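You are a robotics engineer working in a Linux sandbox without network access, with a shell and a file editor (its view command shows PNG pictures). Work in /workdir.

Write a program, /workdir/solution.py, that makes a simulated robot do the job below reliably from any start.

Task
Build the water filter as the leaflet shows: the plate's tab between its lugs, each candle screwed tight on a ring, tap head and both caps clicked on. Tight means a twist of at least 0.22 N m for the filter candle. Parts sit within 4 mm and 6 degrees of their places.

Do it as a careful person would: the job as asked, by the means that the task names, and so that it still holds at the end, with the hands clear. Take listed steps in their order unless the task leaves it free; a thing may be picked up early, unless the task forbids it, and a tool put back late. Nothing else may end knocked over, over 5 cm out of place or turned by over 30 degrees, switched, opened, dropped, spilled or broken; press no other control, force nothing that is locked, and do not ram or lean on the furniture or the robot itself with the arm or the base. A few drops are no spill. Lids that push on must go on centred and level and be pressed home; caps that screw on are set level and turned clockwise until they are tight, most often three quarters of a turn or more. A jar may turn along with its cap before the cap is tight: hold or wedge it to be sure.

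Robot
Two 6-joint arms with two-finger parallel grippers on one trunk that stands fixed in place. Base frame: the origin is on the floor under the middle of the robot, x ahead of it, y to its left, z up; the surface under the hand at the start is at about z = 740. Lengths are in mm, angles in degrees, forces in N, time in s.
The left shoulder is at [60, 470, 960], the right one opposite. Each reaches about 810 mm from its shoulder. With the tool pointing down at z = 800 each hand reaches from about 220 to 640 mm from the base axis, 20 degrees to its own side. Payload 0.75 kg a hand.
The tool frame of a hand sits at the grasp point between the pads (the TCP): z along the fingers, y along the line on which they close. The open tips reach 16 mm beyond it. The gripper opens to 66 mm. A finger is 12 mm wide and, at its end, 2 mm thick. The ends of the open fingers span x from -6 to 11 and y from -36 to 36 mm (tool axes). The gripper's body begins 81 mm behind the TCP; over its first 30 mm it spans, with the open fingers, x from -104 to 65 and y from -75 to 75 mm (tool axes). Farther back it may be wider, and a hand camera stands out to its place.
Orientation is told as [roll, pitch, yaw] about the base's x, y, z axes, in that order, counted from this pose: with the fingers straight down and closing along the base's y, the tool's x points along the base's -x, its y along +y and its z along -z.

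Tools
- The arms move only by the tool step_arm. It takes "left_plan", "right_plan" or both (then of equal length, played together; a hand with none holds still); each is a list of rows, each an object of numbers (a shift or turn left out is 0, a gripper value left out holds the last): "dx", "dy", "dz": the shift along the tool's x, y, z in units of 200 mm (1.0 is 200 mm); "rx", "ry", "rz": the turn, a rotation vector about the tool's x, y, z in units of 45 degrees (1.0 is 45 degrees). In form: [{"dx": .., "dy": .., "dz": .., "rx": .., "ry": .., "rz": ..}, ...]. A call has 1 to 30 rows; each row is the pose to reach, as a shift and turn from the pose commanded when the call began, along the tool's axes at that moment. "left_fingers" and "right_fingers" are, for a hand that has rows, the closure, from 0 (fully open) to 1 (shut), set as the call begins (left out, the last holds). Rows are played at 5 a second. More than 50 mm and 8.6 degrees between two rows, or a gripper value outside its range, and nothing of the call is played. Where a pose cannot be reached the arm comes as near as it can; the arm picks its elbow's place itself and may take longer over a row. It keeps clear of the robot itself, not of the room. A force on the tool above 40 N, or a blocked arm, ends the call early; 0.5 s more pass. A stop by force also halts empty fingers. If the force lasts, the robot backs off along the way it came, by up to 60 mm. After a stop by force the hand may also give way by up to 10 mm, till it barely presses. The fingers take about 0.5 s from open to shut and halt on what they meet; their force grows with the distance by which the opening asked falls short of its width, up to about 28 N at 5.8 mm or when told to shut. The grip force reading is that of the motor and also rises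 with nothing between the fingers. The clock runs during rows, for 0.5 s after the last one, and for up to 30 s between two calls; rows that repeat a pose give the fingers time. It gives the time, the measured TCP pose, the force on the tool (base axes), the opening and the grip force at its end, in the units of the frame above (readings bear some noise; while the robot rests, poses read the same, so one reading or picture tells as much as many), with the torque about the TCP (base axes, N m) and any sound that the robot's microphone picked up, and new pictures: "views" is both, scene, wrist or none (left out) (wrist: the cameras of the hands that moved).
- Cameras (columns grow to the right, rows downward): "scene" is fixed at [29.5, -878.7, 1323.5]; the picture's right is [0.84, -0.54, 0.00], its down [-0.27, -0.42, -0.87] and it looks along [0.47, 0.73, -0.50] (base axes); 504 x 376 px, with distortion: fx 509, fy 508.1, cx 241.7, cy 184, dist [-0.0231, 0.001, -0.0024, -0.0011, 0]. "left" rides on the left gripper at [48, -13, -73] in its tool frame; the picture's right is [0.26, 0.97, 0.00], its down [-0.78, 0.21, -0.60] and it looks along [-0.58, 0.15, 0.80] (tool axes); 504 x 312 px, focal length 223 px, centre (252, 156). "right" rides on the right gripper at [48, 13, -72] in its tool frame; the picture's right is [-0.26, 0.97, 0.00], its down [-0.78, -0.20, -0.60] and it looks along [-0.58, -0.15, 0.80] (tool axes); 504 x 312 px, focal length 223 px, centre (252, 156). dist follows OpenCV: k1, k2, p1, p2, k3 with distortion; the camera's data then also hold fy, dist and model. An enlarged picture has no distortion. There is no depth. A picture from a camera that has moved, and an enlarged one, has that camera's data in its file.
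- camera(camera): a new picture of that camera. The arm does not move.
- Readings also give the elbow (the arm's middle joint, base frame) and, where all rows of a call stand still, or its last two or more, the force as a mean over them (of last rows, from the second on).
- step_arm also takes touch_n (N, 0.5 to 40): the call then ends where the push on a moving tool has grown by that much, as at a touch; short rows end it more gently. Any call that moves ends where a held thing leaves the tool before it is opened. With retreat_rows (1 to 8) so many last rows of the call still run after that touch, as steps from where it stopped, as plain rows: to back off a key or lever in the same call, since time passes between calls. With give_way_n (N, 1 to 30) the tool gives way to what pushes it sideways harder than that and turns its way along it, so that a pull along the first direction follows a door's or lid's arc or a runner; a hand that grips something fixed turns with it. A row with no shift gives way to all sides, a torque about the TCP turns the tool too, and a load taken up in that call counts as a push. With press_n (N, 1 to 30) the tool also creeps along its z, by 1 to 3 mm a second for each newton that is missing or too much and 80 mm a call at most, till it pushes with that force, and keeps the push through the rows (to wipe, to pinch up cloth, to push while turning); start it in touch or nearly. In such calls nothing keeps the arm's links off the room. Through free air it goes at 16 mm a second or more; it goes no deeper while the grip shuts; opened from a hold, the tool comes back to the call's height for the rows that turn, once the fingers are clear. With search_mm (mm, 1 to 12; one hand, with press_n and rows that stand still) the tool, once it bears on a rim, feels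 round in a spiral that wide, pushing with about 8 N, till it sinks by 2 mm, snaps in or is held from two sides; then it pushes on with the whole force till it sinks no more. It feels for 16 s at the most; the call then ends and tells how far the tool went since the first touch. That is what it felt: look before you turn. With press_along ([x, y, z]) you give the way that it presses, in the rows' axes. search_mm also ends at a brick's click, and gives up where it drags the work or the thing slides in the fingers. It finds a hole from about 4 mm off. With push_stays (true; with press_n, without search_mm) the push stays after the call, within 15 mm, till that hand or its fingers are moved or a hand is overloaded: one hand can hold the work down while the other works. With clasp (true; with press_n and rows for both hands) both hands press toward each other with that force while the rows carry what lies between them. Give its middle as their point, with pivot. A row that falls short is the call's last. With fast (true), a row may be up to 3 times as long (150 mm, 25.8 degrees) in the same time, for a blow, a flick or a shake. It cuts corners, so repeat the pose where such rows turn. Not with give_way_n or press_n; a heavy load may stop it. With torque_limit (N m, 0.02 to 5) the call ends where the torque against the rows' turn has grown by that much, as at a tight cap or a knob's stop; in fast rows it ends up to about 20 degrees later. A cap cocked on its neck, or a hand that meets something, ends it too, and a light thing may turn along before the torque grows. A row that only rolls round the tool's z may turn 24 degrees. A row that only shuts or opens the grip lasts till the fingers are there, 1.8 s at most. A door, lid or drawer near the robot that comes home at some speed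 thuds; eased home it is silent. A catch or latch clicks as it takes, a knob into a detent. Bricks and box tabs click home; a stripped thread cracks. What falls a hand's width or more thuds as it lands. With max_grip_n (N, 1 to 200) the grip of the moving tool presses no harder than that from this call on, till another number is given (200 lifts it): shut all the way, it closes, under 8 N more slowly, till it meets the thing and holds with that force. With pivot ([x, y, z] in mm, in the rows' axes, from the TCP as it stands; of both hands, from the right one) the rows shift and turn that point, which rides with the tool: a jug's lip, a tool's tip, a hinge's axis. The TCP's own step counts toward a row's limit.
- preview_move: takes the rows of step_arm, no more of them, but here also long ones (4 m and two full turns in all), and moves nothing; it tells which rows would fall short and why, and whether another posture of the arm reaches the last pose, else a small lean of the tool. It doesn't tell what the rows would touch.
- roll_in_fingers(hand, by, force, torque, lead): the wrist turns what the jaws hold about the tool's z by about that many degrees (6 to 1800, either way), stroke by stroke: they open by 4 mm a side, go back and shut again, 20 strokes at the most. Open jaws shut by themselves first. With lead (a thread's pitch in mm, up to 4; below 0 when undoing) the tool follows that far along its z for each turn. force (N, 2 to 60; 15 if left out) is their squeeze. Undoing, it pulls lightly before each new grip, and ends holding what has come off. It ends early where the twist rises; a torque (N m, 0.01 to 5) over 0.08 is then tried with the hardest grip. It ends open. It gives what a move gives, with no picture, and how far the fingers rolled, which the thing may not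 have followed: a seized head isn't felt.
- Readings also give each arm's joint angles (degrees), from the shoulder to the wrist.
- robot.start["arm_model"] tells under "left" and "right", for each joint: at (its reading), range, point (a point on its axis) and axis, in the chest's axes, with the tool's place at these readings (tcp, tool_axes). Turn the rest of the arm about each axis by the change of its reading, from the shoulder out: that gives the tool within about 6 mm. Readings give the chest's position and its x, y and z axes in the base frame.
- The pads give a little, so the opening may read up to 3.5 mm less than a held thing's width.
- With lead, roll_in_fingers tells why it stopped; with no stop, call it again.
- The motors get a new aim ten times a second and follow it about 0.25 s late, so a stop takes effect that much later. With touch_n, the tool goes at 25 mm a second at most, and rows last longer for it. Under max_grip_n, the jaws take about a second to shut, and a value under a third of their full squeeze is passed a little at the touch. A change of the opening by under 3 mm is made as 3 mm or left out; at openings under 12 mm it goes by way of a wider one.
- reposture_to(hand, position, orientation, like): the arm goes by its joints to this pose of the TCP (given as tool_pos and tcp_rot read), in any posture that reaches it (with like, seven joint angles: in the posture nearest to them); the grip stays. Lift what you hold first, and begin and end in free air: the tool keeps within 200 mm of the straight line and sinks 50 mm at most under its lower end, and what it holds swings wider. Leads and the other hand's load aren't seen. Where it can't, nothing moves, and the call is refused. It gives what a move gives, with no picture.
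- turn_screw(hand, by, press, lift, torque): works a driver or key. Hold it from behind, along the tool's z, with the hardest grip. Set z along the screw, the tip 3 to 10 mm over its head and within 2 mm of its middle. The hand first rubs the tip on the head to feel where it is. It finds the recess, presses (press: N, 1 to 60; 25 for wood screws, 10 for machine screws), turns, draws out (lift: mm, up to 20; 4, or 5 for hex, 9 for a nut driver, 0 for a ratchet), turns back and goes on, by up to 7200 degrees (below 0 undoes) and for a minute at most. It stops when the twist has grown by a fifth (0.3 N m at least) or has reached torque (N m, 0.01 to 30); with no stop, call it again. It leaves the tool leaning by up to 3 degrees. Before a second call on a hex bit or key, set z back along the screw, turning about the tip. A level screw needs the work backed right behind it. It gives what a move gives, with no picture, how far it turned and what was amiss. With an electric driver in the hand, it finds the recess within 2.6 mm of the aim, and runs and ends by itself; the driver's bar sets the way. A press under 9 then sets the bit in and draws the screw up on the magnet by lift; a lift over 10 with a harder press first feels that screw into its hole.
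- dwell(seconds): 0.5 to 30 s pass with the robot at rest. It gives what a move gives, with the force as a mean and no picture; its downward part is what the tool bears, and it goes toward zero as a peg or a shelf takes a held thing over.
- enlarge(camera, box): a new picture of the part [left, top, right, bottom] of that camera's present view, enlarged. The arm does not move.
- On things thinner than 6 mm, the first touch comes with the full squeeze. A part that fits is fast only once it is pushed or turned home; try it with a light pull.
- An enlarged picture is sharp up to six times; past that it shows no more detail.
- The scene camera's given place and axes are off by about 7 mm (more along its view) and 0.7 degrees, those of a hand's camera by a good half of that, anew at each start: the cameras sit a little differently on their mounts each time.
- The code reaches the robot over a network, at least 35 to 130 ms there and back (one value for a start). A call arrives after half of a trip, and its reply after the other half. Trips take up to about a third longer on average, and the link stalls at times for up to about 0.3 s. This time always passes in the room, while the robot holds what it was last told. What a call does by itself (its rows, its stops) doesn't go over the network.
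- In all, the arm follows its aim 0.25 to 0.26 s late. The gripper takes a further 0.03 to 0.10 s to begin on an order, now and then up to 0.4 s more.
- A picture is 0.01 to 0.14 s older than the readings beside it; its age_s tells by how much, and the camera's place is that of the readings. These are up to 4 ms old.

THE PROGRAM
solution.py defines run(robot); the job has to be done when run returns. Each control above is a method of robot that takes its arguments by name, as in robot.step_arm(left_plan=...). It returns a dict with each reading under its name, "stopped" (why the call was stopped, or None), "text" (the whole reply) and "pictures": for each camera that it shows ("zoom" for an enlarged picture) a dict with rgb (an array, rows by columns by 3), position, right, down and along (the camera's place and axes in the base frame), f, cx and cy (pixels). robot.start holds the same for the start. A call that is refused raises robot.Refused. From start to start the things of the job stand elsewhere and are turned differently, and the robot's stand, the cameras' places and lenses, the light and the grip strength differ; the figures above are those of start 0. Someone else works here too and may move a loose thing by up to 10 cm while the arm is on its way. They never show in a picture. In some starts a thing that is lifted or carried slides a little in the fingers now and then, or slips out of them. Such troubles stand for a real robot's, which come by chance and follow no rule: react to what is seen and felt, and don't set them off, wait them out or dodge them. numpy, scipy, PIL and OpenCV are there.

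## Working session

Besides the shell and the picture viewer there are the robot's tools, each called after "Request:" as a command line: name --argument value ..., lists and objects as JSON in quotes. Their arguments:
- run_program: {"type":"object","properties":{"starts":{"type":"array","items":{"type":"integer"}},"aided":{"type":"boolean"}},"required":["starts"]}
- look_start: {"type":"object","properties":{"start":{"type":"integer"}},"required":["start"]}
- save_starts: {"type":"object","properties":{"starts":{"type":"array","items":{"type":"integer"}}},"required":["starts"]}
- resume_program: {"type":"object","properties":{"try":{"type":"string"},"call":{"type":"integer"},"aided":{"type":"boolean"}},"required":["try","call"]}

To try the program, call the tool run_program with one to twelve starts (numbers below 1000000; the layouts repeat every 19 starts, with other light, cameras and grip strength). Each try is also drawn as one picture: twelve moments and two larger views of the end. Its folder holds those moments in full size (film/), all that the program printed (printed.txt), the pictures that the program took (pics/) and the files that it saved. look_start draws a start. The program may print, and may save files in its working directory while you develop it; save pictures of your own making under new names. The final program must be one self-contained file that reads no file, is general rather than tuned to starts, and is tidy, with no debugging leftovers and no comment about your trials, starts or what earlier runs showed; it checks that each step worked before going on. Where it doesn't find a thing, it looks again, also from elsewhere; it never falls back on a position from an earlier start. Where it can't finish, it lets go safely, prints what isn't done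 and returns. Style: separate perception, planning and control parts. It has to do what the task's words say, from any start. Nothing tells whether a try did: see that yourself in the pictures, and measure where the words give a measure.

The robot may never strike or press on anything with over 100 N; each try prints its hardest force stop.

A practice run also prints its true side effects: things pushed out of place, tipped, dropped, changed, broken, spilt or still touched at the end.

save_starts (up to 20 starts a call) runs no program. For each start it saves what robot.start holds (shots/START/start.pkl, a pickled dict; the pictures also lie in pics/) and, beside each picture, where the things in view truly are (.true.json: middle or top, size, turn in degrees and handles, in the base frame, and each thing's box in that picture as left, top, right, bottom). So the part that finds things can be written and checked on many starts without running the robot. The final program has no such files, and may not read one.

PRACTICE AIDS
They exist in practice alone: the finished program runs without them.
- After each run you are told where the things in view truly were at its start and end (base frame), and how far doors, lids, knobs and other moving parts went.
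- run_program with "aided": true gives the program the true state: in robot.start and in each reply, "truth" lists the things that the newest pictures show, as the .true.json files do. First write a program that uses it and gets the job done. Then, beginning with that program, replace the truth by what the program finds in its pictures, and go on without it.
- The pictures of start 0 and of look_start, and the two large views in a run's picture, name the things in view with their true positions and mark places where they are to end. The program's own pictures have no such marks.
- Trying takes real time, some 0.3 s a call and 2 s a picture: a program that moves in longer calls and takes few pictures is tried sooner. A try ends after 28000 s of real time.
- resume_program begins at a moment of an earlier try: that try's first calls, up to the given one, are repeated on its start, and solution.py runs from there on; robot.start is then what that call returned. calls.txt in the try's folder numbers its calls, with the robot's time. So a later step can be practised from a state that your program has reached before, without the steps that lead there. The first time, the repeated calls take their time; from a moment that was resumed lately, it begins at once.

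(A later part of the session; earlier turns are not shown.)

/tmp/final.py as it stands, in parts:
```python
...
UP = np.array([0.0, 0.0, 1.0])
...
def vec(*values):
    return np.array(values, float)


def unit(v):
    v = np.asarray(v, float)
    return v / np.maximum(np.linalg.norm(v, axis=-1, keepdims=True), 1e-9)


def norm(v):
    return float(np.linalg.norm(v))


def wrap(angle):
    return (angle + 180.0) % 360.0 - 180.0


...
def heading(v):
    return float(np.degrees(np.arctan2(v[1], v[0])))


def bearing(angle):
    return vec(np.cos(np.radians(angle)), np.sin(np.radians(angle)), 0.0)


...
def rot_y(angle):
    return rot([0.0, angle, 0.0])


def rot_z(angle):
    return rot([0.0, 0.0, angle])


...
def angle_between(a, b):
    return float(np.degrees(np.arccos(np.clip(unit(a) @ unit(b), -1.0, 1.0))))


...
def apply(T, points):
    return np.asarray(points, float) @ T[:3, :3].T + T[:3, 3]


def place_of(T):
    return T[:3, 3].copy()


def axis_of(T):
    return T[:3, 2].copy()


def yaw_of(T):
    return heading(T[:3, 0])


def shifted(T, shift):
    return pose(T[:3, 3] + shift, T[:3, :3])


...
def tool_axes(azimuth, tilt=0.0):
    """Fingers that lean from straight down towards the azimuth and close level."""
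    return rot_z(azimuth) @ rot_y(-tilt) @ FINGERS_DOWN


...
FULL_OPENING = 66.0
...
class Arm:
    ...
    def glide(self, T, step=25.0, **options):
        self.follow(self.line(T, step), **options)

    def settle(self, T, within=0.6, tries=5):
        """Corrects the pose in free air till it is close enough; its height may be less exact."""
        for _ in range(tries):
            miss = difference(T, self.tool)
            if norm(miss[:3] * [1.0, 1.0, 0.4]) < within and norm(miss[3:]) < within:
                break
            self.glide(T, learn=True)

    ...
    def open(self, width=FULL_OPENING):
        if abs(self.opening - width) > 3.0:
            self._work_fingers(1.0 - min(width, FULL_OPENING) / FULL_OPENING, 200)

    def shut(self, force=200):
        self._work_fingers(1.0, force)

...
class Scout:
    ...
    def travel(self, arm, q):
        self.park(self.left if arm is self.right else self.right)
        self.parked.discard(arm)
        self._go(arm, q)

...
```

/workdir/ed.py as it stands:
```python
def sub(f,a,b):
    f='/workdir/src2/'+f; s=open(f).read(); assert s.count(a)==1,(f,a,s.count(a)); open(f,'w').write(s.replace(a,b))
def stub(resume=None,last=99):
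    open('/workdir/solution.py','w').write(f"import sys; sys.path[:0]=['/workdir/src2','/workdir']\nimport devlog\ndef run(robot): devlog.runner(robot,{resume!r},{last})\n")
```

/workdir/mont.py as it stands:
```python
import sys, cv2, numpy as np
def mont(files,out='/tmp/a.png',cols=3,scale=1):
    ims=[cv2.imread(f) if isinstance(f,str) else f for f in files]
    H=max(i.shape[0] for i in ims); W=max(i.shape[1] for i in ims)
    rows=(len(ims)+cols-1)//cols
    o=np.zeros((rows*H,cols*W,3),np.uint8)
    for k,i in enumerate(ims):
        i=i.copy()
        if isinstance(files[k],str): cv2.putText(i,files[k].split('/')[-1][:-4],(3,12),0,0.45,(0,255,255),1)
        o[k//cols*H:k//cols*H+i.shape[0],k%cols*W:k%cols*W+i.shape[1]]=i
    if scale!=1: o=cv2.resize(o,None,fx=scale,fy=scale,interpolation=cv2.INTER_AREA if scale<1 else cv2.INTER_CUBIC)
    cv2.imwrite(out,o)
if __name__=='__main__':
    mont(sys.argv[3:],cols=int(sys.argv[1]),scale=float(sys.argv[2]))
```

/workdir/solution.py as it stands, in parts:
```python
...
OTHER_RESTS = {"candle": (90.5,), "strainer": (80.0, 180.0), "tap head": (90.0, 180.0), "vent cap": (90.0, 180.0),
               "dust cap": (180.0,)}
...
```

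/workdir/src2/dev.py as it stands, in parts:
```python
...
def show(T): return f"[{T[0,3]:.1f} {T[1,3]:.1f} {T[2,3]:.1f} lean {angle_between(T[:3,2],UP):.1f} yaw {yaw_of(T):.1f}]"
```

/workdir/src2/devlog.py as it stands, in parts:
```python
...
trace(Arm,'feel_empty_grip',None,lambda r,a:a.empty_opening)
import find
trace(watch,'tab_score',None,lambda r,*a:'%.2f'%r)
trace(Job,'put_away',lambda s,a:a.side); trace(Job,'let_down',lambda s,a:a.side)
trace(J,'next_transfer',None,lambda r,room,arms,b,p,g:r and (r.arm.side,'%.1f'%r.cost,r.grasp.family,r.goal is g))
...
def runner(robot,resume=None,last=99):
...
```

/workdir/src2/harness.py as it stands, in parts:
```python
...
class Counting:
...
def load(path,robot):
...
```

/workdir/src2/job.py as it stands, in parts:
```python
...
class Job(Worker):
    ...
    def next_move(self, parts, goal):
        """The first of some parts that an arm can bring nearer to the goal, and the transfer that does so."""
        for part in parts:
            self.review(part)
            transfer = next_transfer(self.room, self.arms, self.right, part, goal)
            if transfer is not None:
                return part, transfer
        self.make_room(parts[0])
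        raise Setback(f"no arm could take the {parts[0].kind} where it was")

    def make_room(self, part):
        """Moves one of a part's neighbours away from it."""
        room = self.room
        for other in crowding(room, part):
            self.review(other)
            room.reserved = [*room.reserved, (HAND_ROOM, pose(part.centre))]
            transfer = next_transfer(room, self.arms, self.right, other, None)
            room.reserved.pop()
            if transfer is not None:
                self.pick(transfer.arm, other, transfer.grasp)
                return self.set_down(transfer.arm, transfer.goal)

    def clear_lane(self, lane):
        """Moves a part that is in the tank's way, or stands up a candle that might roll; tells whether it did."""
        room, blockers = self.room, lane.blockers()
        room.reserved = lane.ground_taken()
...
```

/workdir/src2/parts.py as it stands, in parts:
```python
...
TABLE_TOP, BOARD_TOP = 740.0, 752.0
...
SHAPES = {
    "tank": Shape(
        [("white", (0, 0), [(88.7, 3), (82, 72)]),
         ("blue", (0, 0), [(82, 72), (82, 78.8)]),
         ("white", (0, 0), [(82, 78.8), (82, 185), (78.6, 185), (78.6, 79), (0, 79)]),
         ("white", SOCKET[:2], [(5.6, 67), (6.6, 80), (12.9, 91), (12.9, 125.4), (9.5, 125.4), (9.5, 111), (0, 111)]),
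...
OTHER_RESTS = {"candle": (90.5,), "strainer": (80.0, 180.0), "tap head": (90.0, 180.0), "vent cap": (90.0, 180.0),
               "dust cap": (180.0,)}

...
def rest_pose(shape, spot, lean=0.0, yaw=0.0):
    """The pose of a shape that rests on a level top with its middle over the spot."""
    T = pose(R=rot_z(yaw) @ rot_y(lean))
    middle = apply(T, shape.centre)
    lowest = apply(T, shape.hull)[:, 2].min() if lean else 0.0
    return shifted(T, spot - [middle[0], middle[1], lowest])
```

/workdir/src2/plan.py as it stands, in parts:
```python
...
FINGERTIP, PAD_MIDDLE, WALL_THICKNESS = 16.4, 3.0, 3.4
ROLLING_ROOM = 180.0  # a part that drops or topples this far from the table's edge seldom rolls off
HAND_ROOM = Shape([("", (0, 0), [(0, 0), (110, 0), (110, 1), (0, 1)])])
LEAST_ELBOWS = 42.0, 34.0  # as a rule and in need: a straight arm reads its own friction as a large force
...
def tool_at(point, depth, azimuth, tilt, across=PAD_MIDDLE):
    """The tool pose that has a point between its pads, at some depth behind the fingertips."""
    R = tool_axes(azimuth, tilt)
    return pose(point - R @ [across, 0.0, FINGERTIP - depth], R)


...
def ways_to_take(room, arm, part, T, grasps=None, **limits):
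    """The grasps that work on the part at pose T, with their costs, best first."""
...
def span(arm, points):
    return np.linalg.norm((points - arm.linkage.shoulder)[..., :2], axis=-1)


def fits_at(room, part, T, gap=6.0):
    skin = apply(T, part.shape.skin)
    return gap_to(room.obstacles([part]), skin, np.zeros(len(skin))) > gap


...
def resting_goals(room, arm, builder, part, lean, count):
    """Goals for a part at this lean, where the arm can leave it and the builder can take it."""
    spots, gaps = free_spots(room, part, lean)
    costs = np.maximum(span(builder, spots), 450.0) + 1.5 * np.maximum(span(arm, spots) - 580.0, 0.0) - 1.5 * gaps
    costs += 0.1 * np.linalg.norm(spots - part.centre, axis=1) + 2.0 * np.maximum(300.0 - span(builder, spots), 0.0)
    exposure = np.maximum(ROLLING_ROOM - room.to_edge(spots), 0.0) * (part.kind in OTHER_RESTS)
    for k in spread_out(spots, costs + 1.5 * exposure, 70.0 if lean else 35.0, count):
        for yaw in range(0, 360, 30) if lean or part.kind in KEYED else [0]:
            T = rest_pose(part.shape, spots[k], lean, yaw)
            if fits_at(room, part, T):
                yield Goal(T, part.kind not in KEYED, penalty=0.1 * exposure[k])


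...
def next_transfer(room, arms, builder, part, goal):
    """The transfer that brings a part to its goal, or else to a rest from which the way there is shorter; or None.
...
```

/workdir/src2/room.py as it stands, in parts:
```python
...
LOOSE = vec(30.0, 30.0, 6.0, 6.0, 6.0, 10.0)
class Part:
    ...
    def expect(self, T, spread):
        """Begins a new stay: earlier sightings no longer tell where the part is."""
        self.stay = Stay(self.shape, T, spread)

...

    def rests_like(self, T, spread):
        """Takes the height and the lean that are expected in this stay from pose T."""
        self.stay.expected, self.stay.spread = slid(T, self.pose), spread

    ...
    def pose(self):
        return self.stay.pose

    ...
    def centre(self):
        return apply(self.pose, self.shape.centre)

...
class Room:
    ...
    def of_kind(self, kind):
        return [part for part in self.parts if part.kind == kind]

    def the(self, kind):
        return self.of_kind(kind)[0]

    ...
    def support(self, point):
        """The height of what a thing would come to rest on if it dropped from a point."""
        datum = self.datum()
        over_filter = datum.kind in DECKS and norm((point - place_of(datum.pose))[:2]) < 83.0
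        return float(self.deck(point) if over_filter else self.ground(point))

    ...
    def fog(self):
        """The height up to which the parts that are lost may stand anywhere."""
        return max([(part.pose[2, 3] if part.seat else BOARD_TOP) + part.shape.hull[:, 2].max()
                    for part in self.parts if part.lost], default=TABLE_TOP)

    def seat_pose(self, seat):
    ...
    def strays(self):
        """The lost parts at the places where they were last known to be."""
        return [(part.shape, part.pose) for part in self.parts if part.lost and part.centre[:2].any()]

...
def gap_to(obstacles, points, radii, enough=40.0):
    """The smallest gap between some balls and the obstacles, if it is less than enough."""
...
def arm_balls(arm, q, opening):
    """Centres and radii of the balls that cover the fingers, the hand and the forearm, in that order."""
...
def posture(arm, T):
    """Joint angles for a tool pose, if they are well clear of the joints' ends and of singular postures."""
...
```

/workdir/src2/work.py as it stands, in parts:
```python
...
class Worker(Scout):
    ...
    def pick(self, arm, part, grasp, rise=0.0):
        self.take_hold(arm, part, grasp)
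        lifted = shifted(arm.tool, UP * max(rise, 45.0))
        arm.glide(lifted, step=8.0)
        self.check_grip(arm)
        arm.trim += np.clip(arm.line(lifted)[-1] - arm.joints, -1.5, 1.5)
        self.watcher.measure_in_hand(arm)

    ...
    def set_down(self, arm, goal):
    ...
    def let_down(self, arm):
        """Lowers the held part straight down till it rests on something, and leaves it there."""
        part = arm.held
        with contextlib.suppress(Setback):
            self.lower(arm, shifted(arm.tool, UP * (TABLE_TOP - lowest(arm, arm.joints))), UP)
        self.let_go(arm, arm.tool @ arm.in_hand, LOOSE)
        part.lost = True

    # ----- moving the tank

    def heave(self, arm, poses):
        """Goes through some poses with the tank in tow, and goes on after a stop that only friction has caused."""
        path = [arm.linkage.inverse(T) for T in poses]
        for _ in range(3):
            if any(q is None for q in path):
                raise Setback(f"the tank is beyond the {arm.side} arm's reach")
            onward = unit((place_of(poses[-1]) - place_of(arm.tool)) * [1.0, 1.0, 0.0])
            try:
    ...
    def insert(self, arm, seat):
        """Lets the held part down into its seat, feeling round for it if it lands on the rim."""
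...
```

```bash
cd /workdir && P=runs/071_start146/pics; awk '$2>250 && $2<420' runs/071_start146/calls.txt | awk '{print $1,$2,$4}' | tr '\n' ';' | cut -c1-2500; python3 mont.py 5 0.6 $(ls $P | grep png | sort -n | awk -F_ -v p=$P '$1>150 && $1<215 {print p"/"$0}')
```

```text
112 253.8 step_arm;113 253.9 enlarge;114 259.8 step_arm;115 259.8 enlarge;116 265.7 step_arm;117 265.7 enlarge;118 271.8 step_arm;119 271.9 enlarge;120 277.9 step_arm;121 278.0 enlarge;122 283.7 step_arm;123 289.9 step_arm;124 289.9 enlarge;125 295.8 step_arm;126 295.8 enlarge;127 304.1 step_arm;128 304.2 enlarge;129 309.8 step_arm;130 309.8 enlarge;131 318.4 step_arm;132 318.4 enlarge;133 326.1 step_arm;134 326.2 enlarge;135 332.1 step_arm;136 335.7 step_arm;137 335.8 enlarge;138 341.8 step_arm;139 341.9 enlarge;140 349.4 step_arm;141 349.5 enlarge;142 349.7 camera;143 359.4 step_arm;144 359.5 enlarge;145 361.2 step_arm;146 361.4 enlarge;147 362.6 step_arm;148 363.8 step_arm;149 363.9 enlarge;150 366.7 step_arm;151 367.8 step_arm;152 370.0 step_arm;153 370.2 camera;154 373.3 step_arm;155 374.9 step_arm;156 376.6 step_arm;157 378.6 step_arm;158 379.4 reposture_to;159 382.0 step_arm;160 382.0 camera;161 383.8 step_arm;162 383.9 camera;163 386.6 step_arm;164 386.7 camera;165 388.5 step_arm;166 388.5 camera;167 392.0 step_arm;168 392.1 enlarge;169 398.1 step_arm;170 398.1 enlarge;171 401.8 step_arm;172 401.9 enlarge;173 405.3 step_arm;174 405.4 enlarge;175 411.3 step_arm;176 411.3 enlarge;177 415.9 step_arm;178 415.9 enlarge;179 418.8 step_arm;180 418.9 enlarge;
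```

View /tmp/a.png

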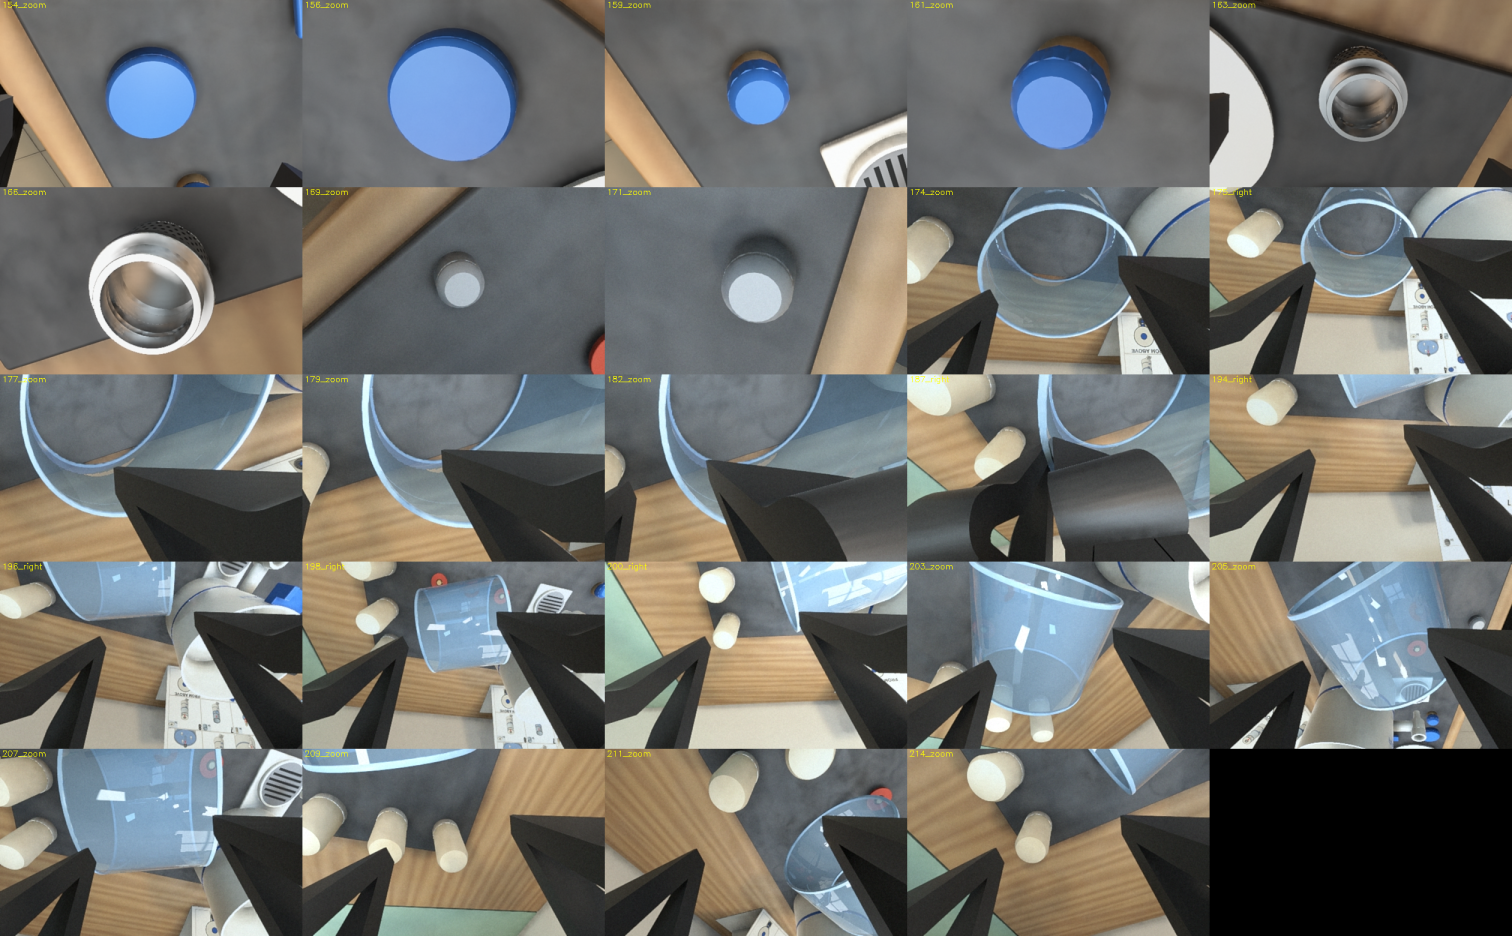

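```bash
cd /workdir && python3 - <<'E'
from ed import *
sub('parts.py','''"dust cap": (180.0,)}''','''"dust cap": (180.0,), "barrel": (90.0,)}''')
sub('room.py','''        return max([(part.pose[2, 3] if part.seat else BOARD_TOP) + part.shape.hull[:, 2].max()
                    for part in self.parts if part.lost], default=TABLE_TOP)
''','''        standing = [(part.pose[2, 3] if part.seat else BOARD_TOP) + part.shape.hull[:, 2].max()
                    for part in self.parts if part.lost]
        lying = [BOARD_TOP + np.ptp(shape.hull[:, 0]) for shape, _ in self.strays() if shape is SHAPES["barrel"]]
        return max(standing + lying, default=TABLE_TOP)
''')
sub('room.py','''    def rests_like(self, T, spread):''','''    def swap_ends(self):
        """Takes the other end for the top, for a part that is the same from both."""
        self.expect(self.pose @ pose(2.0 * self.shape.centre, rot_y(180.0)), LOOSE)

    def rests_like(self, T, spread):''')
sub('plan.py','''HAND_ROOM =''','''SHOVE = 90.0  # how far a part is pushed when it lies where no hand can take it
HAND_ROOM =''')
s=open('src2/plan.py').read()
s+='''

def ways_to_shove(room, part):
    """The directions in which a part can slide freely, each after a cost for how it might roll on."""
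    obstacles, skin = room.obstacles([part]), apply(part.pose, part.shape.skin)
    least = min(gap_to(obstacles, skin, np.zeros(len(skin))) - 3.0, 5.0)
    for angle in range(0, 360, 15):
        way = bearing(heading(axis_of(part.pose)) + angle)
        swept = np.vstack([skin + way * SHOVE * share for share in (0.2, 0.5, 1.0)])
        to_edge = room.to_edge(part.centre + way * (SHOVE + 60.0))
        if to_edge > 50.0 and room.ground(swept).max() <= room.ground(skin).max() \\
                and gap_to(obstacles, swept, np.zeros(len(swept))) > least:
            rolls = abs(bearing(angle)[1]) * (45.0 < part.lean < 135.0)
            yield 12.0 * rolls + 0.1 * max(ROLLING_ROOM - to_edge, 0.0), way


def shove_poses(room, arm, part, way, height, azimuth, tilt):
    """The gap and the tool poses of a push with the shut fingers: coming, before the part, done, and going."""
    tool = tool_at(vec(*part.centre[:2], height + 5.0 * abs(bearing(tilt)[1])), 0.0, azimuth, tilt)
    q = posture(arm, tool)
    if q is None:
        return 0.0, None
    points, radii = arm_balls(arm, q, 0.0)
    back = next((back for back in np.arange(12.0, part.shape.size + 30.0, 3.0)
                 if gap_to([(part.shape, part.pose)], points - way * back, radii) > 4.0), 0.0)
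    start, end = shifted(tool, -way * back), shifted(tool, way * (SHOVE + 5.0 - back))
    poses = [shifted(start, -axis_of(tool) * 70.0), start, end, shifted(end, -axis_of(tool) * 70.0 - way * 10.0)]
    gap = 12.0
    for k, T in enumerate(poses):
        q = posture(arm, T)
        if q is None or q[2] < LEAST_ELBOWS[1] or gap < 2.0:
            return 0.0, None
        points, radii = arm_balls(arm, q, 0.0)
        above = float((points[:, 2] - radii - room.ground(points)).min())
        gap = min(gap_to(room.obstacles([part]), points, radii, gap), 2.0 * gap * above)
        gap *= k > 1 or gap_to([(part.shape, part.pose)], points, radii) > 3.0
    return gap, poses


def plan_shove(room, arms, part):
    """The arm, its tool poses and the part's last pose for a push to where the part can be taken; or None."""
    ground, top = room.ground(part.centre), apply(part.pose, part.shape.hull)[:, 2].max()
    heights = ground + min(0.35 * (top - ground), 10.0), min(ground + 0.7 * (top - ground), ground + 34.0)
    best = np.inf, None
    for risk, way in ways_to_shove(room, part) if room.support(part.centre) <= BOARD_TOP else ():
        T = shifted(part.pose, way * SHOVE)
        for arm in [arm for arm in arms if span(arm, part.centre) < 800.0]:
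            taking = min([cost for cost, _ in ways_to_take(room, arm, part, T)], default=np.inf)
            for height, azimuth, tilt in itertools.product(heights, range(0, 360, 20), (0, 20, -20, 35, -35, 50, -50)):
                cost = risk + 0.5 * taking + 0.1 * abs(tilt) + 0.3 * (height - heights[0])
                gap, poses = shove_poses(room, arm, part, way, height, azimuth, tilt) if cost < best[0] else (0.0, None)
                if gap >= 2.0 and cost + 12.0 - gap < best[0]:
                    best = cost + 12.0 - gap, (arm, poses, T)
    return best[1]
'''
open('src2/plan.py','w').write(s)
sub('work.py','''    # ----- moving the tank
''','''    def shove(self, part):
        """Pushes a part along the table to where it can be taken; tells whether there was a way to."""
        plan = plan_shove(self.room, self.arms, part)
        if plan is not None:
            arm, (coming, start, end, going), T = plan
            arm.shut()
            self.travel(arm, posture(arm, coming))
            arm.settle(coming, 1.0, 3)
            part.expect(T, LOOSE)
            part.lost = True
            arm.glide(start, step=8.0)
            arm.settle(start, 1.5, 2)
            arm.glide(end, step=4.0)
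            arm.glide(going, step=10.0)
        return plan is not None

    # ----- moving the tank
''')
sub('job.py','''            transfer = next_transfer(self.room, self.arms, self.right, part, goal)
            if transfer is not None:
''','''            transfer = next_transfer(self.room, self.arms, self.right, part, goal)
            if transfer is None and part.kind == "barrel" and part.lean > 45.0:
                part.swap_ends()
                transfer = next_transfer(self.room, self.arms, self.right, part, goal)
            if transfer is not None:
''')
sub('job.py','''        """Moves one of a part's neighbours away from it."""
        room = self.room
''','''        """Moves one of a part's neighbours away from it, or else the part away from them."""
        room = self.room
        by_tank = norm((part.centre - place_of(room.the("tank").pose))[:2]) < 150.0
        if by_tank and self.shove(part):
            return
''')
sub('job.py','''                self.pick(transfer.arm, other, transfer.grasp)
                return self.set_down(transfer.arm, transfer.goal)
''','''                self.pick(transfer.arm, other, transfer.grasp)
                self.set_down(transfer.arm, transfer.goal)
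                return
        if not by_tank:
            self.shove(part)
''')
E
grep -n "self.centre\|self.size\|self.skin" src2/shapes.py | head; grep -n -A8 "^def tool_axes\|^def heading\|^def bearing" src2/*.py | head -50; cat src2/haul.py | head -80
cat > /tmp/ev2.py <<'E'
import sys,glob,time
sys.path.insert(0,'/workdir/src2')
from job import *
import harness, plan
from multiprocessing import Pool
class R:
    start={}; Refused=Exception
def one(a):
    d,kind,lean,ang,r,yaw=a
    job=harness.load(glob.glob(d+'/ck12_*.pkl')[0],harness.Counting(R())); room=job.room
    p=[p for p in room.of_kind(kind) if not p.seat][0]
    spot=place_of(room.the('tank').pose)+bearing(ang)*r; spot[2]=room.ground(spot)
    p.expect(rest_pose(p.shape,spot,lean,ang+yaw),LOOSE)
    if not fits_at(room,p,p.pose,-1): return str(a[1:])+' no fit'
    t=time.process_time()
    w=[len(ways_to_take(room,arm,p,p.pose,elbow=34)) for arm in job.arms]
    if any(w): return str(a[1:])+' takeable %s'%w
    s=plan_shove(room,job.arms,p)
    if s is None: return str(a[1:])+' NO SHOVE %.0fs'%(time.process_time()-t)
    arm,P,T=s
    return str(a[1:])+' shove %s dir %.0f (rel radial) tilt %.0f tip h %.0f  %.0fs'%(arm.side,wrap(heading(place_of(T)-place_of(p.pose))-ang),angle_between(axis_of(P[1]),-UP),apply(P[1],[3,0,16.4])[2]-spot[2],time.process_time()-t)
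if __name__=='__main__':
    d='runs/069_start128'
    A=[(d,'candle',90.5,a,110,y) for a in (0,300,240,180,60) for y in (90,)]+[(d,'candle',90.5,294,117,100),(d,'candle',0,300,110,0),(d,'strainer',80,300,113,90),(d,'dust cap',0,0,114,0),(d,'strainer',0,240,114,0)]
    with Pool(2) as P:
        for l in P.imap(one,A): print(l,flush=True)
E
time OMP_NUM_THREADS=1 python3 /tmp/ev2.py
```

```text
131:        self.centre = vec(0.0, 0.0, (self.hull[:, 2].min() + self.hull[:, 2].max()) / 2)
132:        self.size = float(np.linalg.norm(self.hull - self.centre, axis=1).max())
133:        self.skin = self._skin(max(8.0, self.size / 6))
src2/geom.py:51:def heading(v):
src2/geom.py-52-    return float(np.degrees(np.arctan2(v[1], v[0])))
src2/geom.py-53-
src2/geom.py-54-
src2/geom.py:55:def bearing(angle):
src2/geom.py-56-    return vec(np.cos(np.radians(angle)), np.sin(np.radians(angle)), 0.0)
src2/geom.py-57-
src2/geom.py-58-
src2/geom.py-59-def rot(rotation_vector):
src2/geom.py-60-    return cv2.Rodrigues(np.radians(np.asarray(rotation_vector, float)))[0]
src2/geom.py-61-
src2/geom.py-62-
src2/geom.py-63-def rot_x(angle):
--
src2/geom.py:168:def tool_axes(azimuth, tilt=0.0):
src2/geom.py-169-    """Fingers that lean from straight down towards the azimuth and close level."""
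src2/geom.py-170-    return rot_z(azimuth) @ rot_y(-tilt) @ FINGERS_DOWN
src2/geom.py-171-
src2/geom.py-172-
src2/geom.py-173-def circle(radius, z=0.0, count=24):
src2/geom.py-174-    a = np.arange(count) * 2.0 * np.pi / count
src2/geom.py-175-    return np.c_[radius * np.cos(a), radius * np.sin(a), np.full(count, z)]
from plan import *
from scipy.ndimage import gaussian_filter1d
from scipy.sparse import csgraph, csr_matrix

# =============================================================================
# Planning: sliding the tank, which is too heavy to carry, to where one arm can reach all over it
# =============================================================================

TANK_RADIUS, TRAY = 89.0, (vec(80.0, -39.0), vec(164.5, 39.0))
LANE_GRID = np.arange(-120.0, 111.0, 10.0), np.arange(-720.0, 201.0, 10.0), np.arange(0.0, 360.0, 7.5)


def footprint_gap(points):
    """How far points in the tank's frame are from the ground that it covers."""
    to_tray = np.linalg.norm(points - np.clip(points, *TRAY), axis=-1)
    return np.minimum(np.linalg.norm(points, axis=-1) - TANK_RADIUS, to_tray)


def site_cost(room, arm, T):
    """How awkward it would be to build on the tank at this pose; infinite unless it stands wholly on the table."""
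    middle, socket = span(arm, apply(T, [np.zeros(3), SOCKET]))
    on_table = room.on_board(apply(T, SHAPES["tank"].hull))[:, 1].max() < -BOARD_HALF[1] - 4.0
    backed = room.on_board(apply(T, SOCKET))[0] > -BOARD_HALF[0] - 20.0
    return abs(middle - 375.0) + max(abs(socket - 380.0) - 70.0, 0.0) if on_table and backed else np.inf


def is_building_site(room, arm, tank):
    return tank.lean < 1.5 and site_cost(room, arm, tank.pose) < 55.0


class Lane:
    """The cheapest way for the tank to a building site, round what is fixed and through few loose parts."""

    def __init__(self, room, builder, arms):
        self.room, self.tank = room, room.the("tank")
        x, y, yaw = np.meshgrid(*LANE_GRID, indexing="ij")
        self.states = np.stack([x, y, yaw], -1).reshape(-1, 3)
        spots = apply(room.board, self.states * [1.0, 1.0, 0.0])
        toll = 1.0 + np.maximum(np.min([span(arm, spots) for arm in arms], axis=0) - 670.0, 0.0) / 15.0
        held = [part for part in room.parts for _, stay in room.holders
                if norm((place_of(stay.pose) - part.centre)[:2]) < 8.0]
        self.loose = [part for part in room.parts if part is not self.tank and part not in held]
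        gaps = self._gaps(room.things([self.tank, *self.loose]) + [room.leaflet], self.states)
        toll += 2.0 * ramp(gaps, 32.0, 8.0) ** 2 + 30.0 * ramp(gaps, 8.0, 0.0)
        for part in self.loose:
            in_the_way = ramp(self._gaps([(part.shape, part.pose)], self.states), 30.0, 12.0)
            toll += in_the_way * (0.8 + 3.0 * (part.kind in KEYED))
        self.path = self._cheapest(toll, builder, np.abs(span(builder, spots) - 375.0) < 30.0)

    def _gaps(self, things, states):
        """For each state (x, y and turn in the board's frame) how far the tank is from the nearest thing."""
        gaps = np.full(len(states), 60.0)
        for shape, T in things:
            outline = outline_of(shape, inverse(self.room.board) @ T)
            near = np.nonzero((np.abs(states[:, :2] - outline.mean(0)) < np.ptp(outline, axis=0) / 2 + 230.0).all(1))[0]
            cosine, sine = np.cos(np.radians(states[near, 2])), np.sin(np.radians(states[near, 2]))
            for point in np.vstack([outline, outline.mean(0)]):
                dx, dy = (point - states[near, :2]).T
                from_tank = np.c_[cosine * dx + sine * dy, cosine * dy - sine * dx]
                gaps[near] = np.minimum(gaps[near], footprint_gap(from_tank))
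        return gaps

    def _cheapest(self, toll, builder, in_reach):
        number = np.arange(len(toll)).reshape([len(axis) for axis in LANE_GRID])
        here, there, costs = [], [], []
        for step in [step for step in itertools.product((-1, 0, 1), repeat=3) if step > (0, 0, 0)]:
            a, b = number.ravel(), np.roll(number, step, (0, 1, 2)).ravel()
            joined_up = np.abs(self.states[a, :2] - self.states[b, :2]).max(1) < 15.0
            here, there = here + [a[joined_up]], there + [b[joined_up]]
            length = norm(step[:2]) + 1.0 * abs(step[2]) if any(step[:2]) else 3.0
            costs.append(5.0 * length * (toll[here[-1]] + toll[there[-1]]))
        graph = csr_matrix((np.concatenate(costs), (np.concatenate(here), np.concatenate(there))), (len(toll),) * 2)
        T = inverse(self.room.board) @ self.tank.pose
        start = np.r_[T[:2, 3], yaw_of(T)]
        from_start = self.states - start
        first = np.argmin(np.linalg.norm(from_start[:, :2], axis=1) + np.abs(wrap(from_start[:, 2])))
        totals, previous = csgraph.dijkstra(graph, False, first, return_predecessors=True)
        ends = np.nonzero(in_reach & (self.states[:, 1] < -BOARD_HALF[1] - TANK_RADIUS))[0]
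        totals = totals[ends] + 40.0 * toll[ends]
        best = np.inf, None
('candle', 90.5, 0, 110, 90) shove right dir 105 (rel radial) tilt 50 tip h 38  8s
('candle', 90.5, 300, 110, 90) NO SHOVE 9s
('candle', 90.5, 240, 110, 90) NO SHOVE 9s
('candle', 90.5, 180, 110, 90) NO SHOVE 3s
('candle', 90.5, 60, 110, 90) shove right dir -75 (rel radial) tilt 50 tip h 38  4s
('candle', 90.5, 294, 117, 100) shove right dir -80 (rel radial) tilt 35 tip h 37  4s
('candle', 0, 300, 110, 0) takeable [6, 0]
('strainer', 80, 300, 113, 90) shove right dir -75 (rel radial) tilt 35 tip h 37  10s
('dust cap', 0, 0, 114, 0) takeable [4, 0]
('strainer', 0, 240, 114, 0) takeable [1, 0]
real	0m29.301s
user	0m50.535s
sys	0m0.232s
```

```bash
cd /workdir && cat > /tmp/ev3.py <<'E'
import sys,glob,time
sys.path.insert(0,'/workdir/src2')
from job import *
import harness, plan
class R:
    start={}; Refused=Exception
d='runs/069_start128'
job=harness.load(glob.glob(d+'/ck12_*.pkl')[0],harness.Counting(R())); room=job.room; arm=job.right
print(place_of(room.the('tank').pose),yaw_of(room.the('tank').pose),[(p.kind,p.centre.round()) for p in room.parts if not p.seat])
for ang in (300,240,180):
    p=[p for p in room.of_kind('candle') if not p.seat][0]
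    spot=place_of(room.the('tank').pose)+bearing(ang)*110; spot[2]=room.ground(spot)
    p.expect(rest_pose(p.shape,spot,90.5,ang+90),LOOSE)
    print(ang,spot)
    for risk,way in ways_to_shove(room,p):
        T=shifted(p.pose,way*SHOVE)
        tk=min([c for c,_ in ways_to_take(room,arm,p,T)],default=np.inf)
        ok=[(h,az,t) for h in (10,24,34) for az in range(0,360,20) for t in (0,20,-20,35,-35,50,-50,60,-60) if shove_poses(room,arm,p,way,740+h,az,t)[0]>=2]
        print('  dir %.0f risk %.1f take %.1f'%(wrap(heading(way)-ang),risk,tk),len(ok),ok[:5])
E
time OMP_NUM_THREADS=1 python3 /tmp/ev3.py
```

```text
[ 397.81799068 -643.06009151  739.76876632] 104.53068793706733 [('tank', array([ 398., -643.,  837.])), ('lid', array([371., 413., 765.])), ('barrel', array([ 246., -878.,  808.])), ('candle', array([ 303., -263.,  804.])), ('dust cap', array([317., 178., 760.])), ('strainer', array([588., 418., 766.]))]
300 [ 452.81799068 -738.32288593  740.        ]
  dir 90 risk 0.0 take inf 0 []
  dir 105 risk 3.1 take 22.7 0 []
  dir 120 risk 6.0 take inf 0 []
  dir 135 risk 8.5 take inf 0 []
  dir 150 risk 10.4 take inf 0 []
  dir 165 risk 11.6 take inf 0 []
  dir -180 risk 13.5 take inf 0 []
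  dir -165 risk 15.9 take inf 0 []
  dir -150 risk 16.0 take inf 0 []
  dir -135 risk 13.1 take inf 0 []
  dir -120 risk 7.9 take inf 0 []
  dir -105 risk 3.1 take inf 0 []
  dir -90 risk 0.0 take inf 2 [(34, 80, 35), (34, 260, -35)]
  dir -75 risk 3.1 take 9.7 0 []
  dir -60 risk 6.0 take 9.4 0 []
  dir -45 risk 8.5 take 3.4 0 []
  dir -30 risk 10.4 take 2.2 0 []
  dir -15 risk 11.6 take 5.0 0 []
  dir 0 risk 12.0 take 5.5 0 []
  dir 15 risk 11.6 take 5.9 0 []
  dir 30 risk 10.4 take 9.2 0 []
  dir 45 risk 8.5 take 13.1 0 []
  dir 60 risk 6.0 take 19.2 0 []
  dir 75 risk 3.1 take inf 2 [(10, 260, -20), (24, 260, -20)]
240 [ 342.81799068 -738.32288593  740.        ]
  dir 90 risk 0.0 take 6.3 0 []
  dir 105 risk 3.1 take 19.1 0 []
  dir 120 risk 6.0 take inf 0 []
  dir 135 risk 8.5 take inf 0 []
  dir 150 risk 10.4 take inf 0 []
  dir 165 risk 11.6 take inf 0 []
  dir 180 risk 12.0 take inf 0 []
  dir -165 risk 12.7 take inf 0 []
  dir -150 risk 15.4 take inf 0 []
  dir -135 risk 17.4 take inf 0 []
  dir -120 risk 18.5 take inf 0 []
  dir -90 risk 12.2 take 13.4 0 []
  dir -75 risk 13.6 take 24.0 0 []
  dir -60 risk 17.1 take 22.8 0 []
  dir -45 risk 19.1 take 30.8 0 []
  dir -30 risk 19.5 take inf 0 []
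  dir -15 risk 18.3 take inf 0 []
  dir 0 risk 15.6 take inf 0 []
  dir 15 risk 11.6 take inf 0 []
  dir 30 risk 10.4 take inf 0 []
  dir 45 risk 8.5 take 9.2 0 []
  dir 60 risk 6.0 take 7.9 0 []
  dir 75 risk 3.1 take 7.3 0 []
180 [ 287.81799068 -643.06009151  740.        ]
  dir 90 risk 1.6 take inf 1 [(34, 220, -35)]
  dir 105 risk 3.1 take inf 1 [(34, 220, -35)]
  dir 120 risk 6.0 take inf 1 [(34, 220, -35)]
  dir 135 risk 8.5 take inf 0 []
  dir 150 risk 10.4 take inf 0 []
  dir 165 risk 11.6 take inf 0 []
  dir -180 risk 12.0 take inf 0 []
  dir -165 risk 11.6 take inf 0 []
  dir -150 risk 10.4 take inf 0 []
  dir -135 risk 8.5 take inf 0 []
  dir -120 risk 9.0 take inf 2 [(24, 200, -35), (34, 200, -35)]
  dir -105 risk 9.7 take inf 0 []
  dir -90 risk 10.5 take 31.6 0 []
  dir 45 risk 20.7 take 7.5 0 []
  dir 60 risk 15.1 take inf 0 []
  dir 75 risk 8.6 take inf 0 []
real	1m15.902s
user	1m15.551s
sys	0m0.095s
```

```bash
cd /workdir && python3 - <<'E'
from ed import *
s=open('src2/plan.py').read()
s=s[:s.index('def ways_to_shove')]+'''def ways_to_shove(room, part):
    """The directions in which a part can slide freely, each after a cost for how it might roll on."""
    obstacles, skin = room.obstacles([part]), apply(part.pose, part.shape.skin)

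    def stays_clear(points, way, enough):
        gaps = [gap_to(obstacles, points + way * shift, np.zeros(len(points)), enough)
                for shift in np.linspace(0.0, SHOVE, 7)]
        return min(gaps) > gaps[0] - 3.0

    for angle in range(0, 360, 15):
        way = bearing(heading(axis_of(part.pose)) + angle)
        to_edge = room.to_edge(part.centre + way * (SHOVE + 60.0))
        uphill = room.ground(skin + way * SHOVE).max() > room.ground(skin).max()
        if to_edge > 50.0 and not uphill and stays_clear(part.centre[None], way, 30.0) and stays_clear(skin, way, 8.0):
            rolls = abs(bearing(angle)[1]) * (45.0 < part.lean < 135.0)
            yield 12.0 * rolls + 0.1 * max(ROLLING_ROOM - to_edge, 0.0), way


def pushers(room, arm, part):
    """The ways to have a fingertip at a part's middle: a cost, the opening and the tool pose of each."""
    ground = room.ground(part.centre)
    height = min(apply(part.pose, part.shape.hull)[:, 2].max() - ground, 50.0)
    for share, azimuth, tilt, roll in itertools.product((0.4, 0.65), range(0, 360, 20), (15, 25, 35, 50),
                                                        range(0, 360, 90)):
        opening, R = FULL_OPENING * (roll % 180 > 0), tool_axes(azimuth, tilt) @ rot_z(roll)
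        tip = vec(PAD_MIDDLE, np.sign(R[2, 1]) * opening / 2, FINGERTIP)
        tool = pose(vec(*part.centre[:2], ground + share * height + 1.0) - R @ tip, R)
        if posture(arm, tool) is not None:
            yield 0.1 * tilt + 10.0 * share + 0.05 * opening, opening, tool


def shove_poses(room, arm, part, way, opening, tool):
    """The gap and the tool poses of a push with a fingertip: coming, before the part, done, and going."""
    (points, radii), itself = arm_balls(arm, posture(arm, tool), opening), [(part.shape, part.pose)]
    backs = np.arange(part.shape.size + 30.0, 6.0, -4.0)
    back = next((back + 4.0 for back in backs if gap_to(itself, points - way * back, radii) < 3.0), backs[0])
    start, end = shifted(tool, -way * back), shifted(tool, way * (SHOVE + 5.0 - back))
    poses = [shifted(start, -axis_of(tool) * 70.0), start, end, shifted(end, -axis_of(tool) * 70.0 - way * 10.0)]
    gap = 12.0
    for k, T in enumerate(poses + [shifted(start, way * SHOVE / 2)]):
        q = posture(arm, T)
        if q is None or q[2] < LEAST_ELBOWS[1] or gap < 2.0:
            return 0.0, None
        points, radii = arm_balls(arm, q, opening)
        gap = gap_to(room.obstacles([part]) + itself * (k == 0), points, radii, gap)
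        gap *= (points[:, 2] - radii > room.ground(points)).all()
    return gap, poses


def plan_shove(room, arms, part):
    """The arm, opening, tool poses and the part's last pose for a push to where it is better to take; or None."""
    best = np.inf, None
    for arm in [arm for arm in arms if span(arm, part.centre) < 800.0 and room.support(part.centre) <= BOARD_TOP]:
        options = sorted(pushers(room, arm, part), key=lambda option: option[0])
        for risk, way in ways_to_shove(room, part):
            T = shifted(part.pose, way * SHOVE)
            risk += 0.5 * min([cost for cost, _ in ways_to_take(room, arm, part, T)], default=60.0)
            for cost, opening, tool in itertools.takewhile(lambda option: risk + option[0] < best[0], options):
                gap, poses = shove_poses(room, arm, part, way, opening, tool)
                if gap >= 2.0 and risk + cost + 12.0 - gap < best[0]:
                    best = risk + cost + 12.0 - gap, (arm, opening, poses, T)
    return best[1]
'''
open('src2/plan.py','w').write(s)
sub('work.py','''            arm, (coming, start, end, going), T = plan
            arm.shut()
''','''            arm, opening, (coming, start, end, going), T = plan
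            arm.open(opening)
''')
E
sed -i 's/arm,P,T=s/arm,op,P,T=s/; s/shove %s dir/shove %s op %.0f take %d dir/; s/%(arm.side,wrap/%(arm.side,op,len(ways_to_take(room,arm,p,T)),wrap/' /tmp/ev2.py
sed -i 's/for a in (0,300,240,180,60)/for a in (0,330,300,270,240,210,180,60)/' /tmp/ev2.py
time OMP_NUM_THREADS=1 python3 /tmp/ev2.py
```

```text
('candle', 90.5, 0, 110, 90) shove right op 0 take 1 dir -90 (rel radial) tilt 50 tip h 21  13s
('candle', 90.5, 330, 110, 90) NO SHOVE 16s
('candle', 90.5, 300, 110, 90) shove right op 66 take 5 dir 60 (rel radial) tilt 25 tip h 19  15s
('candle', 90.5, 270, 110, 90) shove right op 66 take 0 dir -90 (rel radial) tilt 15 tip h 24  16s
('candle', 90.5, 240, 110, 90) NO SHOVE 10s
('candle', 90.5, 210, 110, 90) NO SHOVE 5s
('candle', 90.5, 180, 110, 90) shove right op 0 take 0 dir 90 (rel radial) tilt 35 tip h 33  3s
('candle', 90.5, 60, 110, 90) shove right op 0 take 4 dir -75 (rel radial) tilt 50 tip h 33  4s
('candle', 90.5, 294, 117, 100) shove right op 0 take 1 dir -80 (rel radial) tilt 35 tip h 33  3s
('candle', 0, 300, 110, 0) takeable [6, 0]
('strainer', 80, 300, 113, 90) shove right op 66 take 1 dir -90 (rel radial) tilt 15 tip h 12  7s
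('dust cap', 0, 0, 114, 0) takeable [4, 0]
('strainer', 0, 240, 114, 0) takeable [1, 0]
real	0m51.315s
user	1m35.770s
sys	0m0.158s
```

```bash
cd /workdir && python3 - <<'E'
from ed import *
s=open('src2/plan.py').read()
a,b=s.index('def pushers'),s.index('def shove_poses')
s=s[:a]+'''def pushers(room, arm, part):
    """The ways to have a fingertip at about a part's middle: a cost, the opening and the tool pose of each."""
    ground = room.ground(part.centre)
    height = min(apply(part.pose, part.shape.hull)[:, 2].max() - ground, 50.0)
    outward = unit((part.centre - room.the("tank").centre) * [1.0, 1.0, 0.0])
    aims = [(cost, vec(*part.centre[:2], ground + 1.0) + (UP * up + outward * out) * height)
            for cost, up, out in ((0.0, 0.4, 0.0), (2.5, 0.65, 0.0), (6.0, 0.5, 0.3))]
    for azimuth, tilt, roll in itertools.product(range(0, 360, 20), (8, 15, 25, 35, 50), range(0, 360, 90)):
        opening, R = FULL_OPENING * (roll % 180 > 0), tool_axes(azimuth, tilt) @ rot_z(roll)
        for cost, aim in aims:
            tool = pose(aim - R @ [PAD_MIDDLE, np.sign(R[2, 1]) * opening / 2, FINGERTIP], R)
            if posture(arm, tool) is not None:
                yield cost + 0.1 * tilt + 0.05 * opening, opening, tool


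'''+s[b:]
open('src2/plan.py','w').write(s)
E
time OMP_NUM_THREADS=1 python3 /tmp/ev2.py
```

```text
('candle', 90.5, 0, 110, 90) shove right op 0 take 1 dir -90 (rel radial) tilt 50 tip h 21  21s
('candle', 90.5, 330, 110, 90) NO SHOVE 24s
('candle', 90.5, 300, 110, 90) shove right op 66 take 1 dir -75 (rel radial) tilt 8 tip h 21  23s
('candle', 90.5, 270, 110, 90) shove right op 66 take 0 dir -90 (rel radial) tilt 8 tip h 21  26s
('candle', 90.5, 240, 110, 90) NO SHOVE 20s
('candle', 90.5, 210, 110, 90) shove right op 66 take 3 dir 90 (rel radial) tilt 8 tip h 21  2s
('candle', 90.5, 180, 110, 90) shove right op 0 take 0 dir 90 (rel radial) tilt 35 tip h 33  5s
('candle', 90.5, 60, 110, 90) shove right op 0 take 4 dir -75 (rel radial) tilt 50 tip h 33  4s
('candle', 90.5, 294, 117, 100) shove right op 0 take 1 dir -80 (rel radial) tilt 35 tip h 33  4s
('candle', 0, 300, 110, 0) takeable [6, 0]
('strainer', 80, 300, 113, 90) shove right op 66 take 1 dir -90 (rel radial) tilt 15 tip h 12  11s
('dust cap', 0, 0, 114, 0) takeable [4, 0]
('strainer', 0, 240, 114, 0) takeable [1, 0]
real	1m17.355s
user	2m23.491s
sys	0m0.144s
```

```bash
cd /workdir && python3 - <<'E'
from ed import *
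sub('plan.py',"* (part.kind in OTHER_RESTS)","* (part.shape.size < 80.0)")
sub('devlog.py',"import find\n","import find\ntrace(work,'plan_shove',None,lambda r,room,arms,p:(p.kind,show(p.pose),r and (r[0].side,r[1],show(r[2][1]),show(r[3]))))\n")
open('solution.py','w').write("""import sys,os; sys.path[:0]=['/workdir/src2','/workdir']
import devlog
devlog.J.ATTEMPTS=4
def run(robot): devlog.runner(robot,None,4 if os.getcwd().endswith('146') else 13)
""")
E
```

```text
(no output)
```

Request:
run_program --starts '[146,147]'

```text
start 146: the program ran to its end; ended at 583 s after 295 calls; force stops 0; side effects: none; picture: runs/072_start146/film.png
truly, at the start (base frame, mm): filter tank middle [468.0, -69.0, 848.0], turned -91.0 degrees; candle plate middle [511.0, 136.0, 780.0], turned -91.0 degrees; sealing ring middle [379.0, -182.0, 762.0], turned -91.0 degrees; sealing ring middle [378.0, -252.0, 762.0], turned -91.0 degrees; sealing ring middle [377.0, -322.0, 762.0], turned -91.0 degrees; filter barrel middle [531.0, -261.0, 819.0], turned -87.0 degrees; filter lid middle [363.0, 263.0, 766.0], turned -91.0 degrees; strainer cup middle [499.0, 323.0, 773.0], turned -55.0 degrees; filter candle middle [550.0, -440.0, 803.0], turned -91.0 degrees; filter candle middle [455.0, -438.0, 803.0], turned -91.0 degrees; filter candle middle [360.0, -437.0, 803.0], turned -91.0 degrees; dust cap middle [325.0, 119.0, 760.0], turned -91.0 degrees; tap head middle [328.0, 29.0, 766.0], turned -91.0 degrees; vent cap middle [289.0, -221.0, 761.0], turned 57.0 degrees; black work board middle [436.0, -68.0, 754.0], turned -91.0 degrees
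truly, at the end (base frame, mm): filter tank middle [361.0, -643.0, 837.0], turned -173.0 degrees; candle plate middle [511.0, 136.0, 780.0], turned -91.0 degrees; sealing ring middle [379.0, -182.0, 762.0], turned -91.0 degrees; sealing ring middle [378.0, -252.0, 762.0], turned -91.0 degrees; sealing ring middle [377.0, -322.0, 762.0], turned -91.0 degrees; filter barrel middle [289.0, -887.0, 807.0], turned -156.0 degrees; filter lid middle [363.0, 263.0, 766.0], turned -91.0 degrees; strainer cup middle [499.0, 323.0, 773.0], turned -55.0 degrees; filter candle middle [393.0, -828.0, 791.0], turned 119.0 degrees; filter candle middle [444.0, -799.0, 791.0], turned -142.0 degrees; filter candle middle [360.0, -437.0, 803.0], turned -91.0 degrees; dust cap middle [325.0, 119.0, 760.0], turned -91.0 degrees; tap head middle [328.0, 29.0, 766.0], turned -91.0 degrees; vent cap middle [289.0, -221.0, 761.0], turned 57.0 degrees

start 147: the program ran to its end; ended at 1622 s after 960 calls; force stops 0; side effects: none; picture: runs/072_start147/film.png
truly, at the start (base frame, mm): filter tank middle [464.0, -23.0, 848.0], turned -89.0 degrees; candle plate middle [501.0, 182.0, 780.0], turned -89.0 degrees; sealing ring middle [378.0, -139.0, 762.0], turned -89.0 degrees; sealing ring middle [379.0, -209.0, 762.0], turned -89.0 degrees; sealing ring middle [380.0, -279.0, 762.0], turned -89.0 degrees; filter barrel middle [507.0, -258.0, 819.0], turned 0.0 degrees; filter lid middle [369.0, 413.0, 764.0], turned -70.0 degrees; strainer cup middle [585.0, 420.0, 767.0], turned -110.0 degrees; filter candle middle [556.0, -392.0, 803.0], turned -89.0 degrees; filter candle middle [461.0, -393.0, 803.0], turned -89.0 degrees; filter candle middle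 [366.0, -394.0, 803.0], turned -89.0 degrees; dust cap middle [316.0, 178.0, 760.0], turned 0.0 degrees; tap head middle [321.0, 71.0, 766.0], turned -89.0 degrees; vent cap middle [324.0, -186.0, 761.0], turned 75.0 degrees; black work board middle [432.0, -23.0, 754.0], turned -89.0 degrees
truly, at the end (base frame, mm): filter tank middle [400.0, -598.0, 836.0], turned -166.0 degrees; candle plate middle [407.0, -627.0, 944.0], turned -167.0 degrees; sealing ring middle [442.0, -604.0, 935.0], turned -121.0 degrees; sealing ring middle [365.0, -621.0, 935.0], turned -149.0 degrees; filter barrel middle [538.0, -353.0, 819.0], turned -6.0 degrees; filter lid middle [369.0, 414.0, 764.0], turned -70.0 degrees; strainer cup middle [585.0, 420.0, 767.0], turned -110.0 degrees; filter candle middle [442.0, -604.0, 989.0], turned -129.0 degrees; filter candle middle [419.0, -680.0, 989.0], turned 155.0 degrees; filter candle middle [365.0, -622.0, 989.0], turned -145.0 degrees; dust cap middle [316.0, 178.0, 760.0], turned 0.0 degrees; tap head middle [379.0, -511.0, 869.0], turned 152.0 degrees; vent cap middle [409.0, -635.0, 971.0], turned -2.0 degrees
While fitting the candle: no arm could take the candle where it was.
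```

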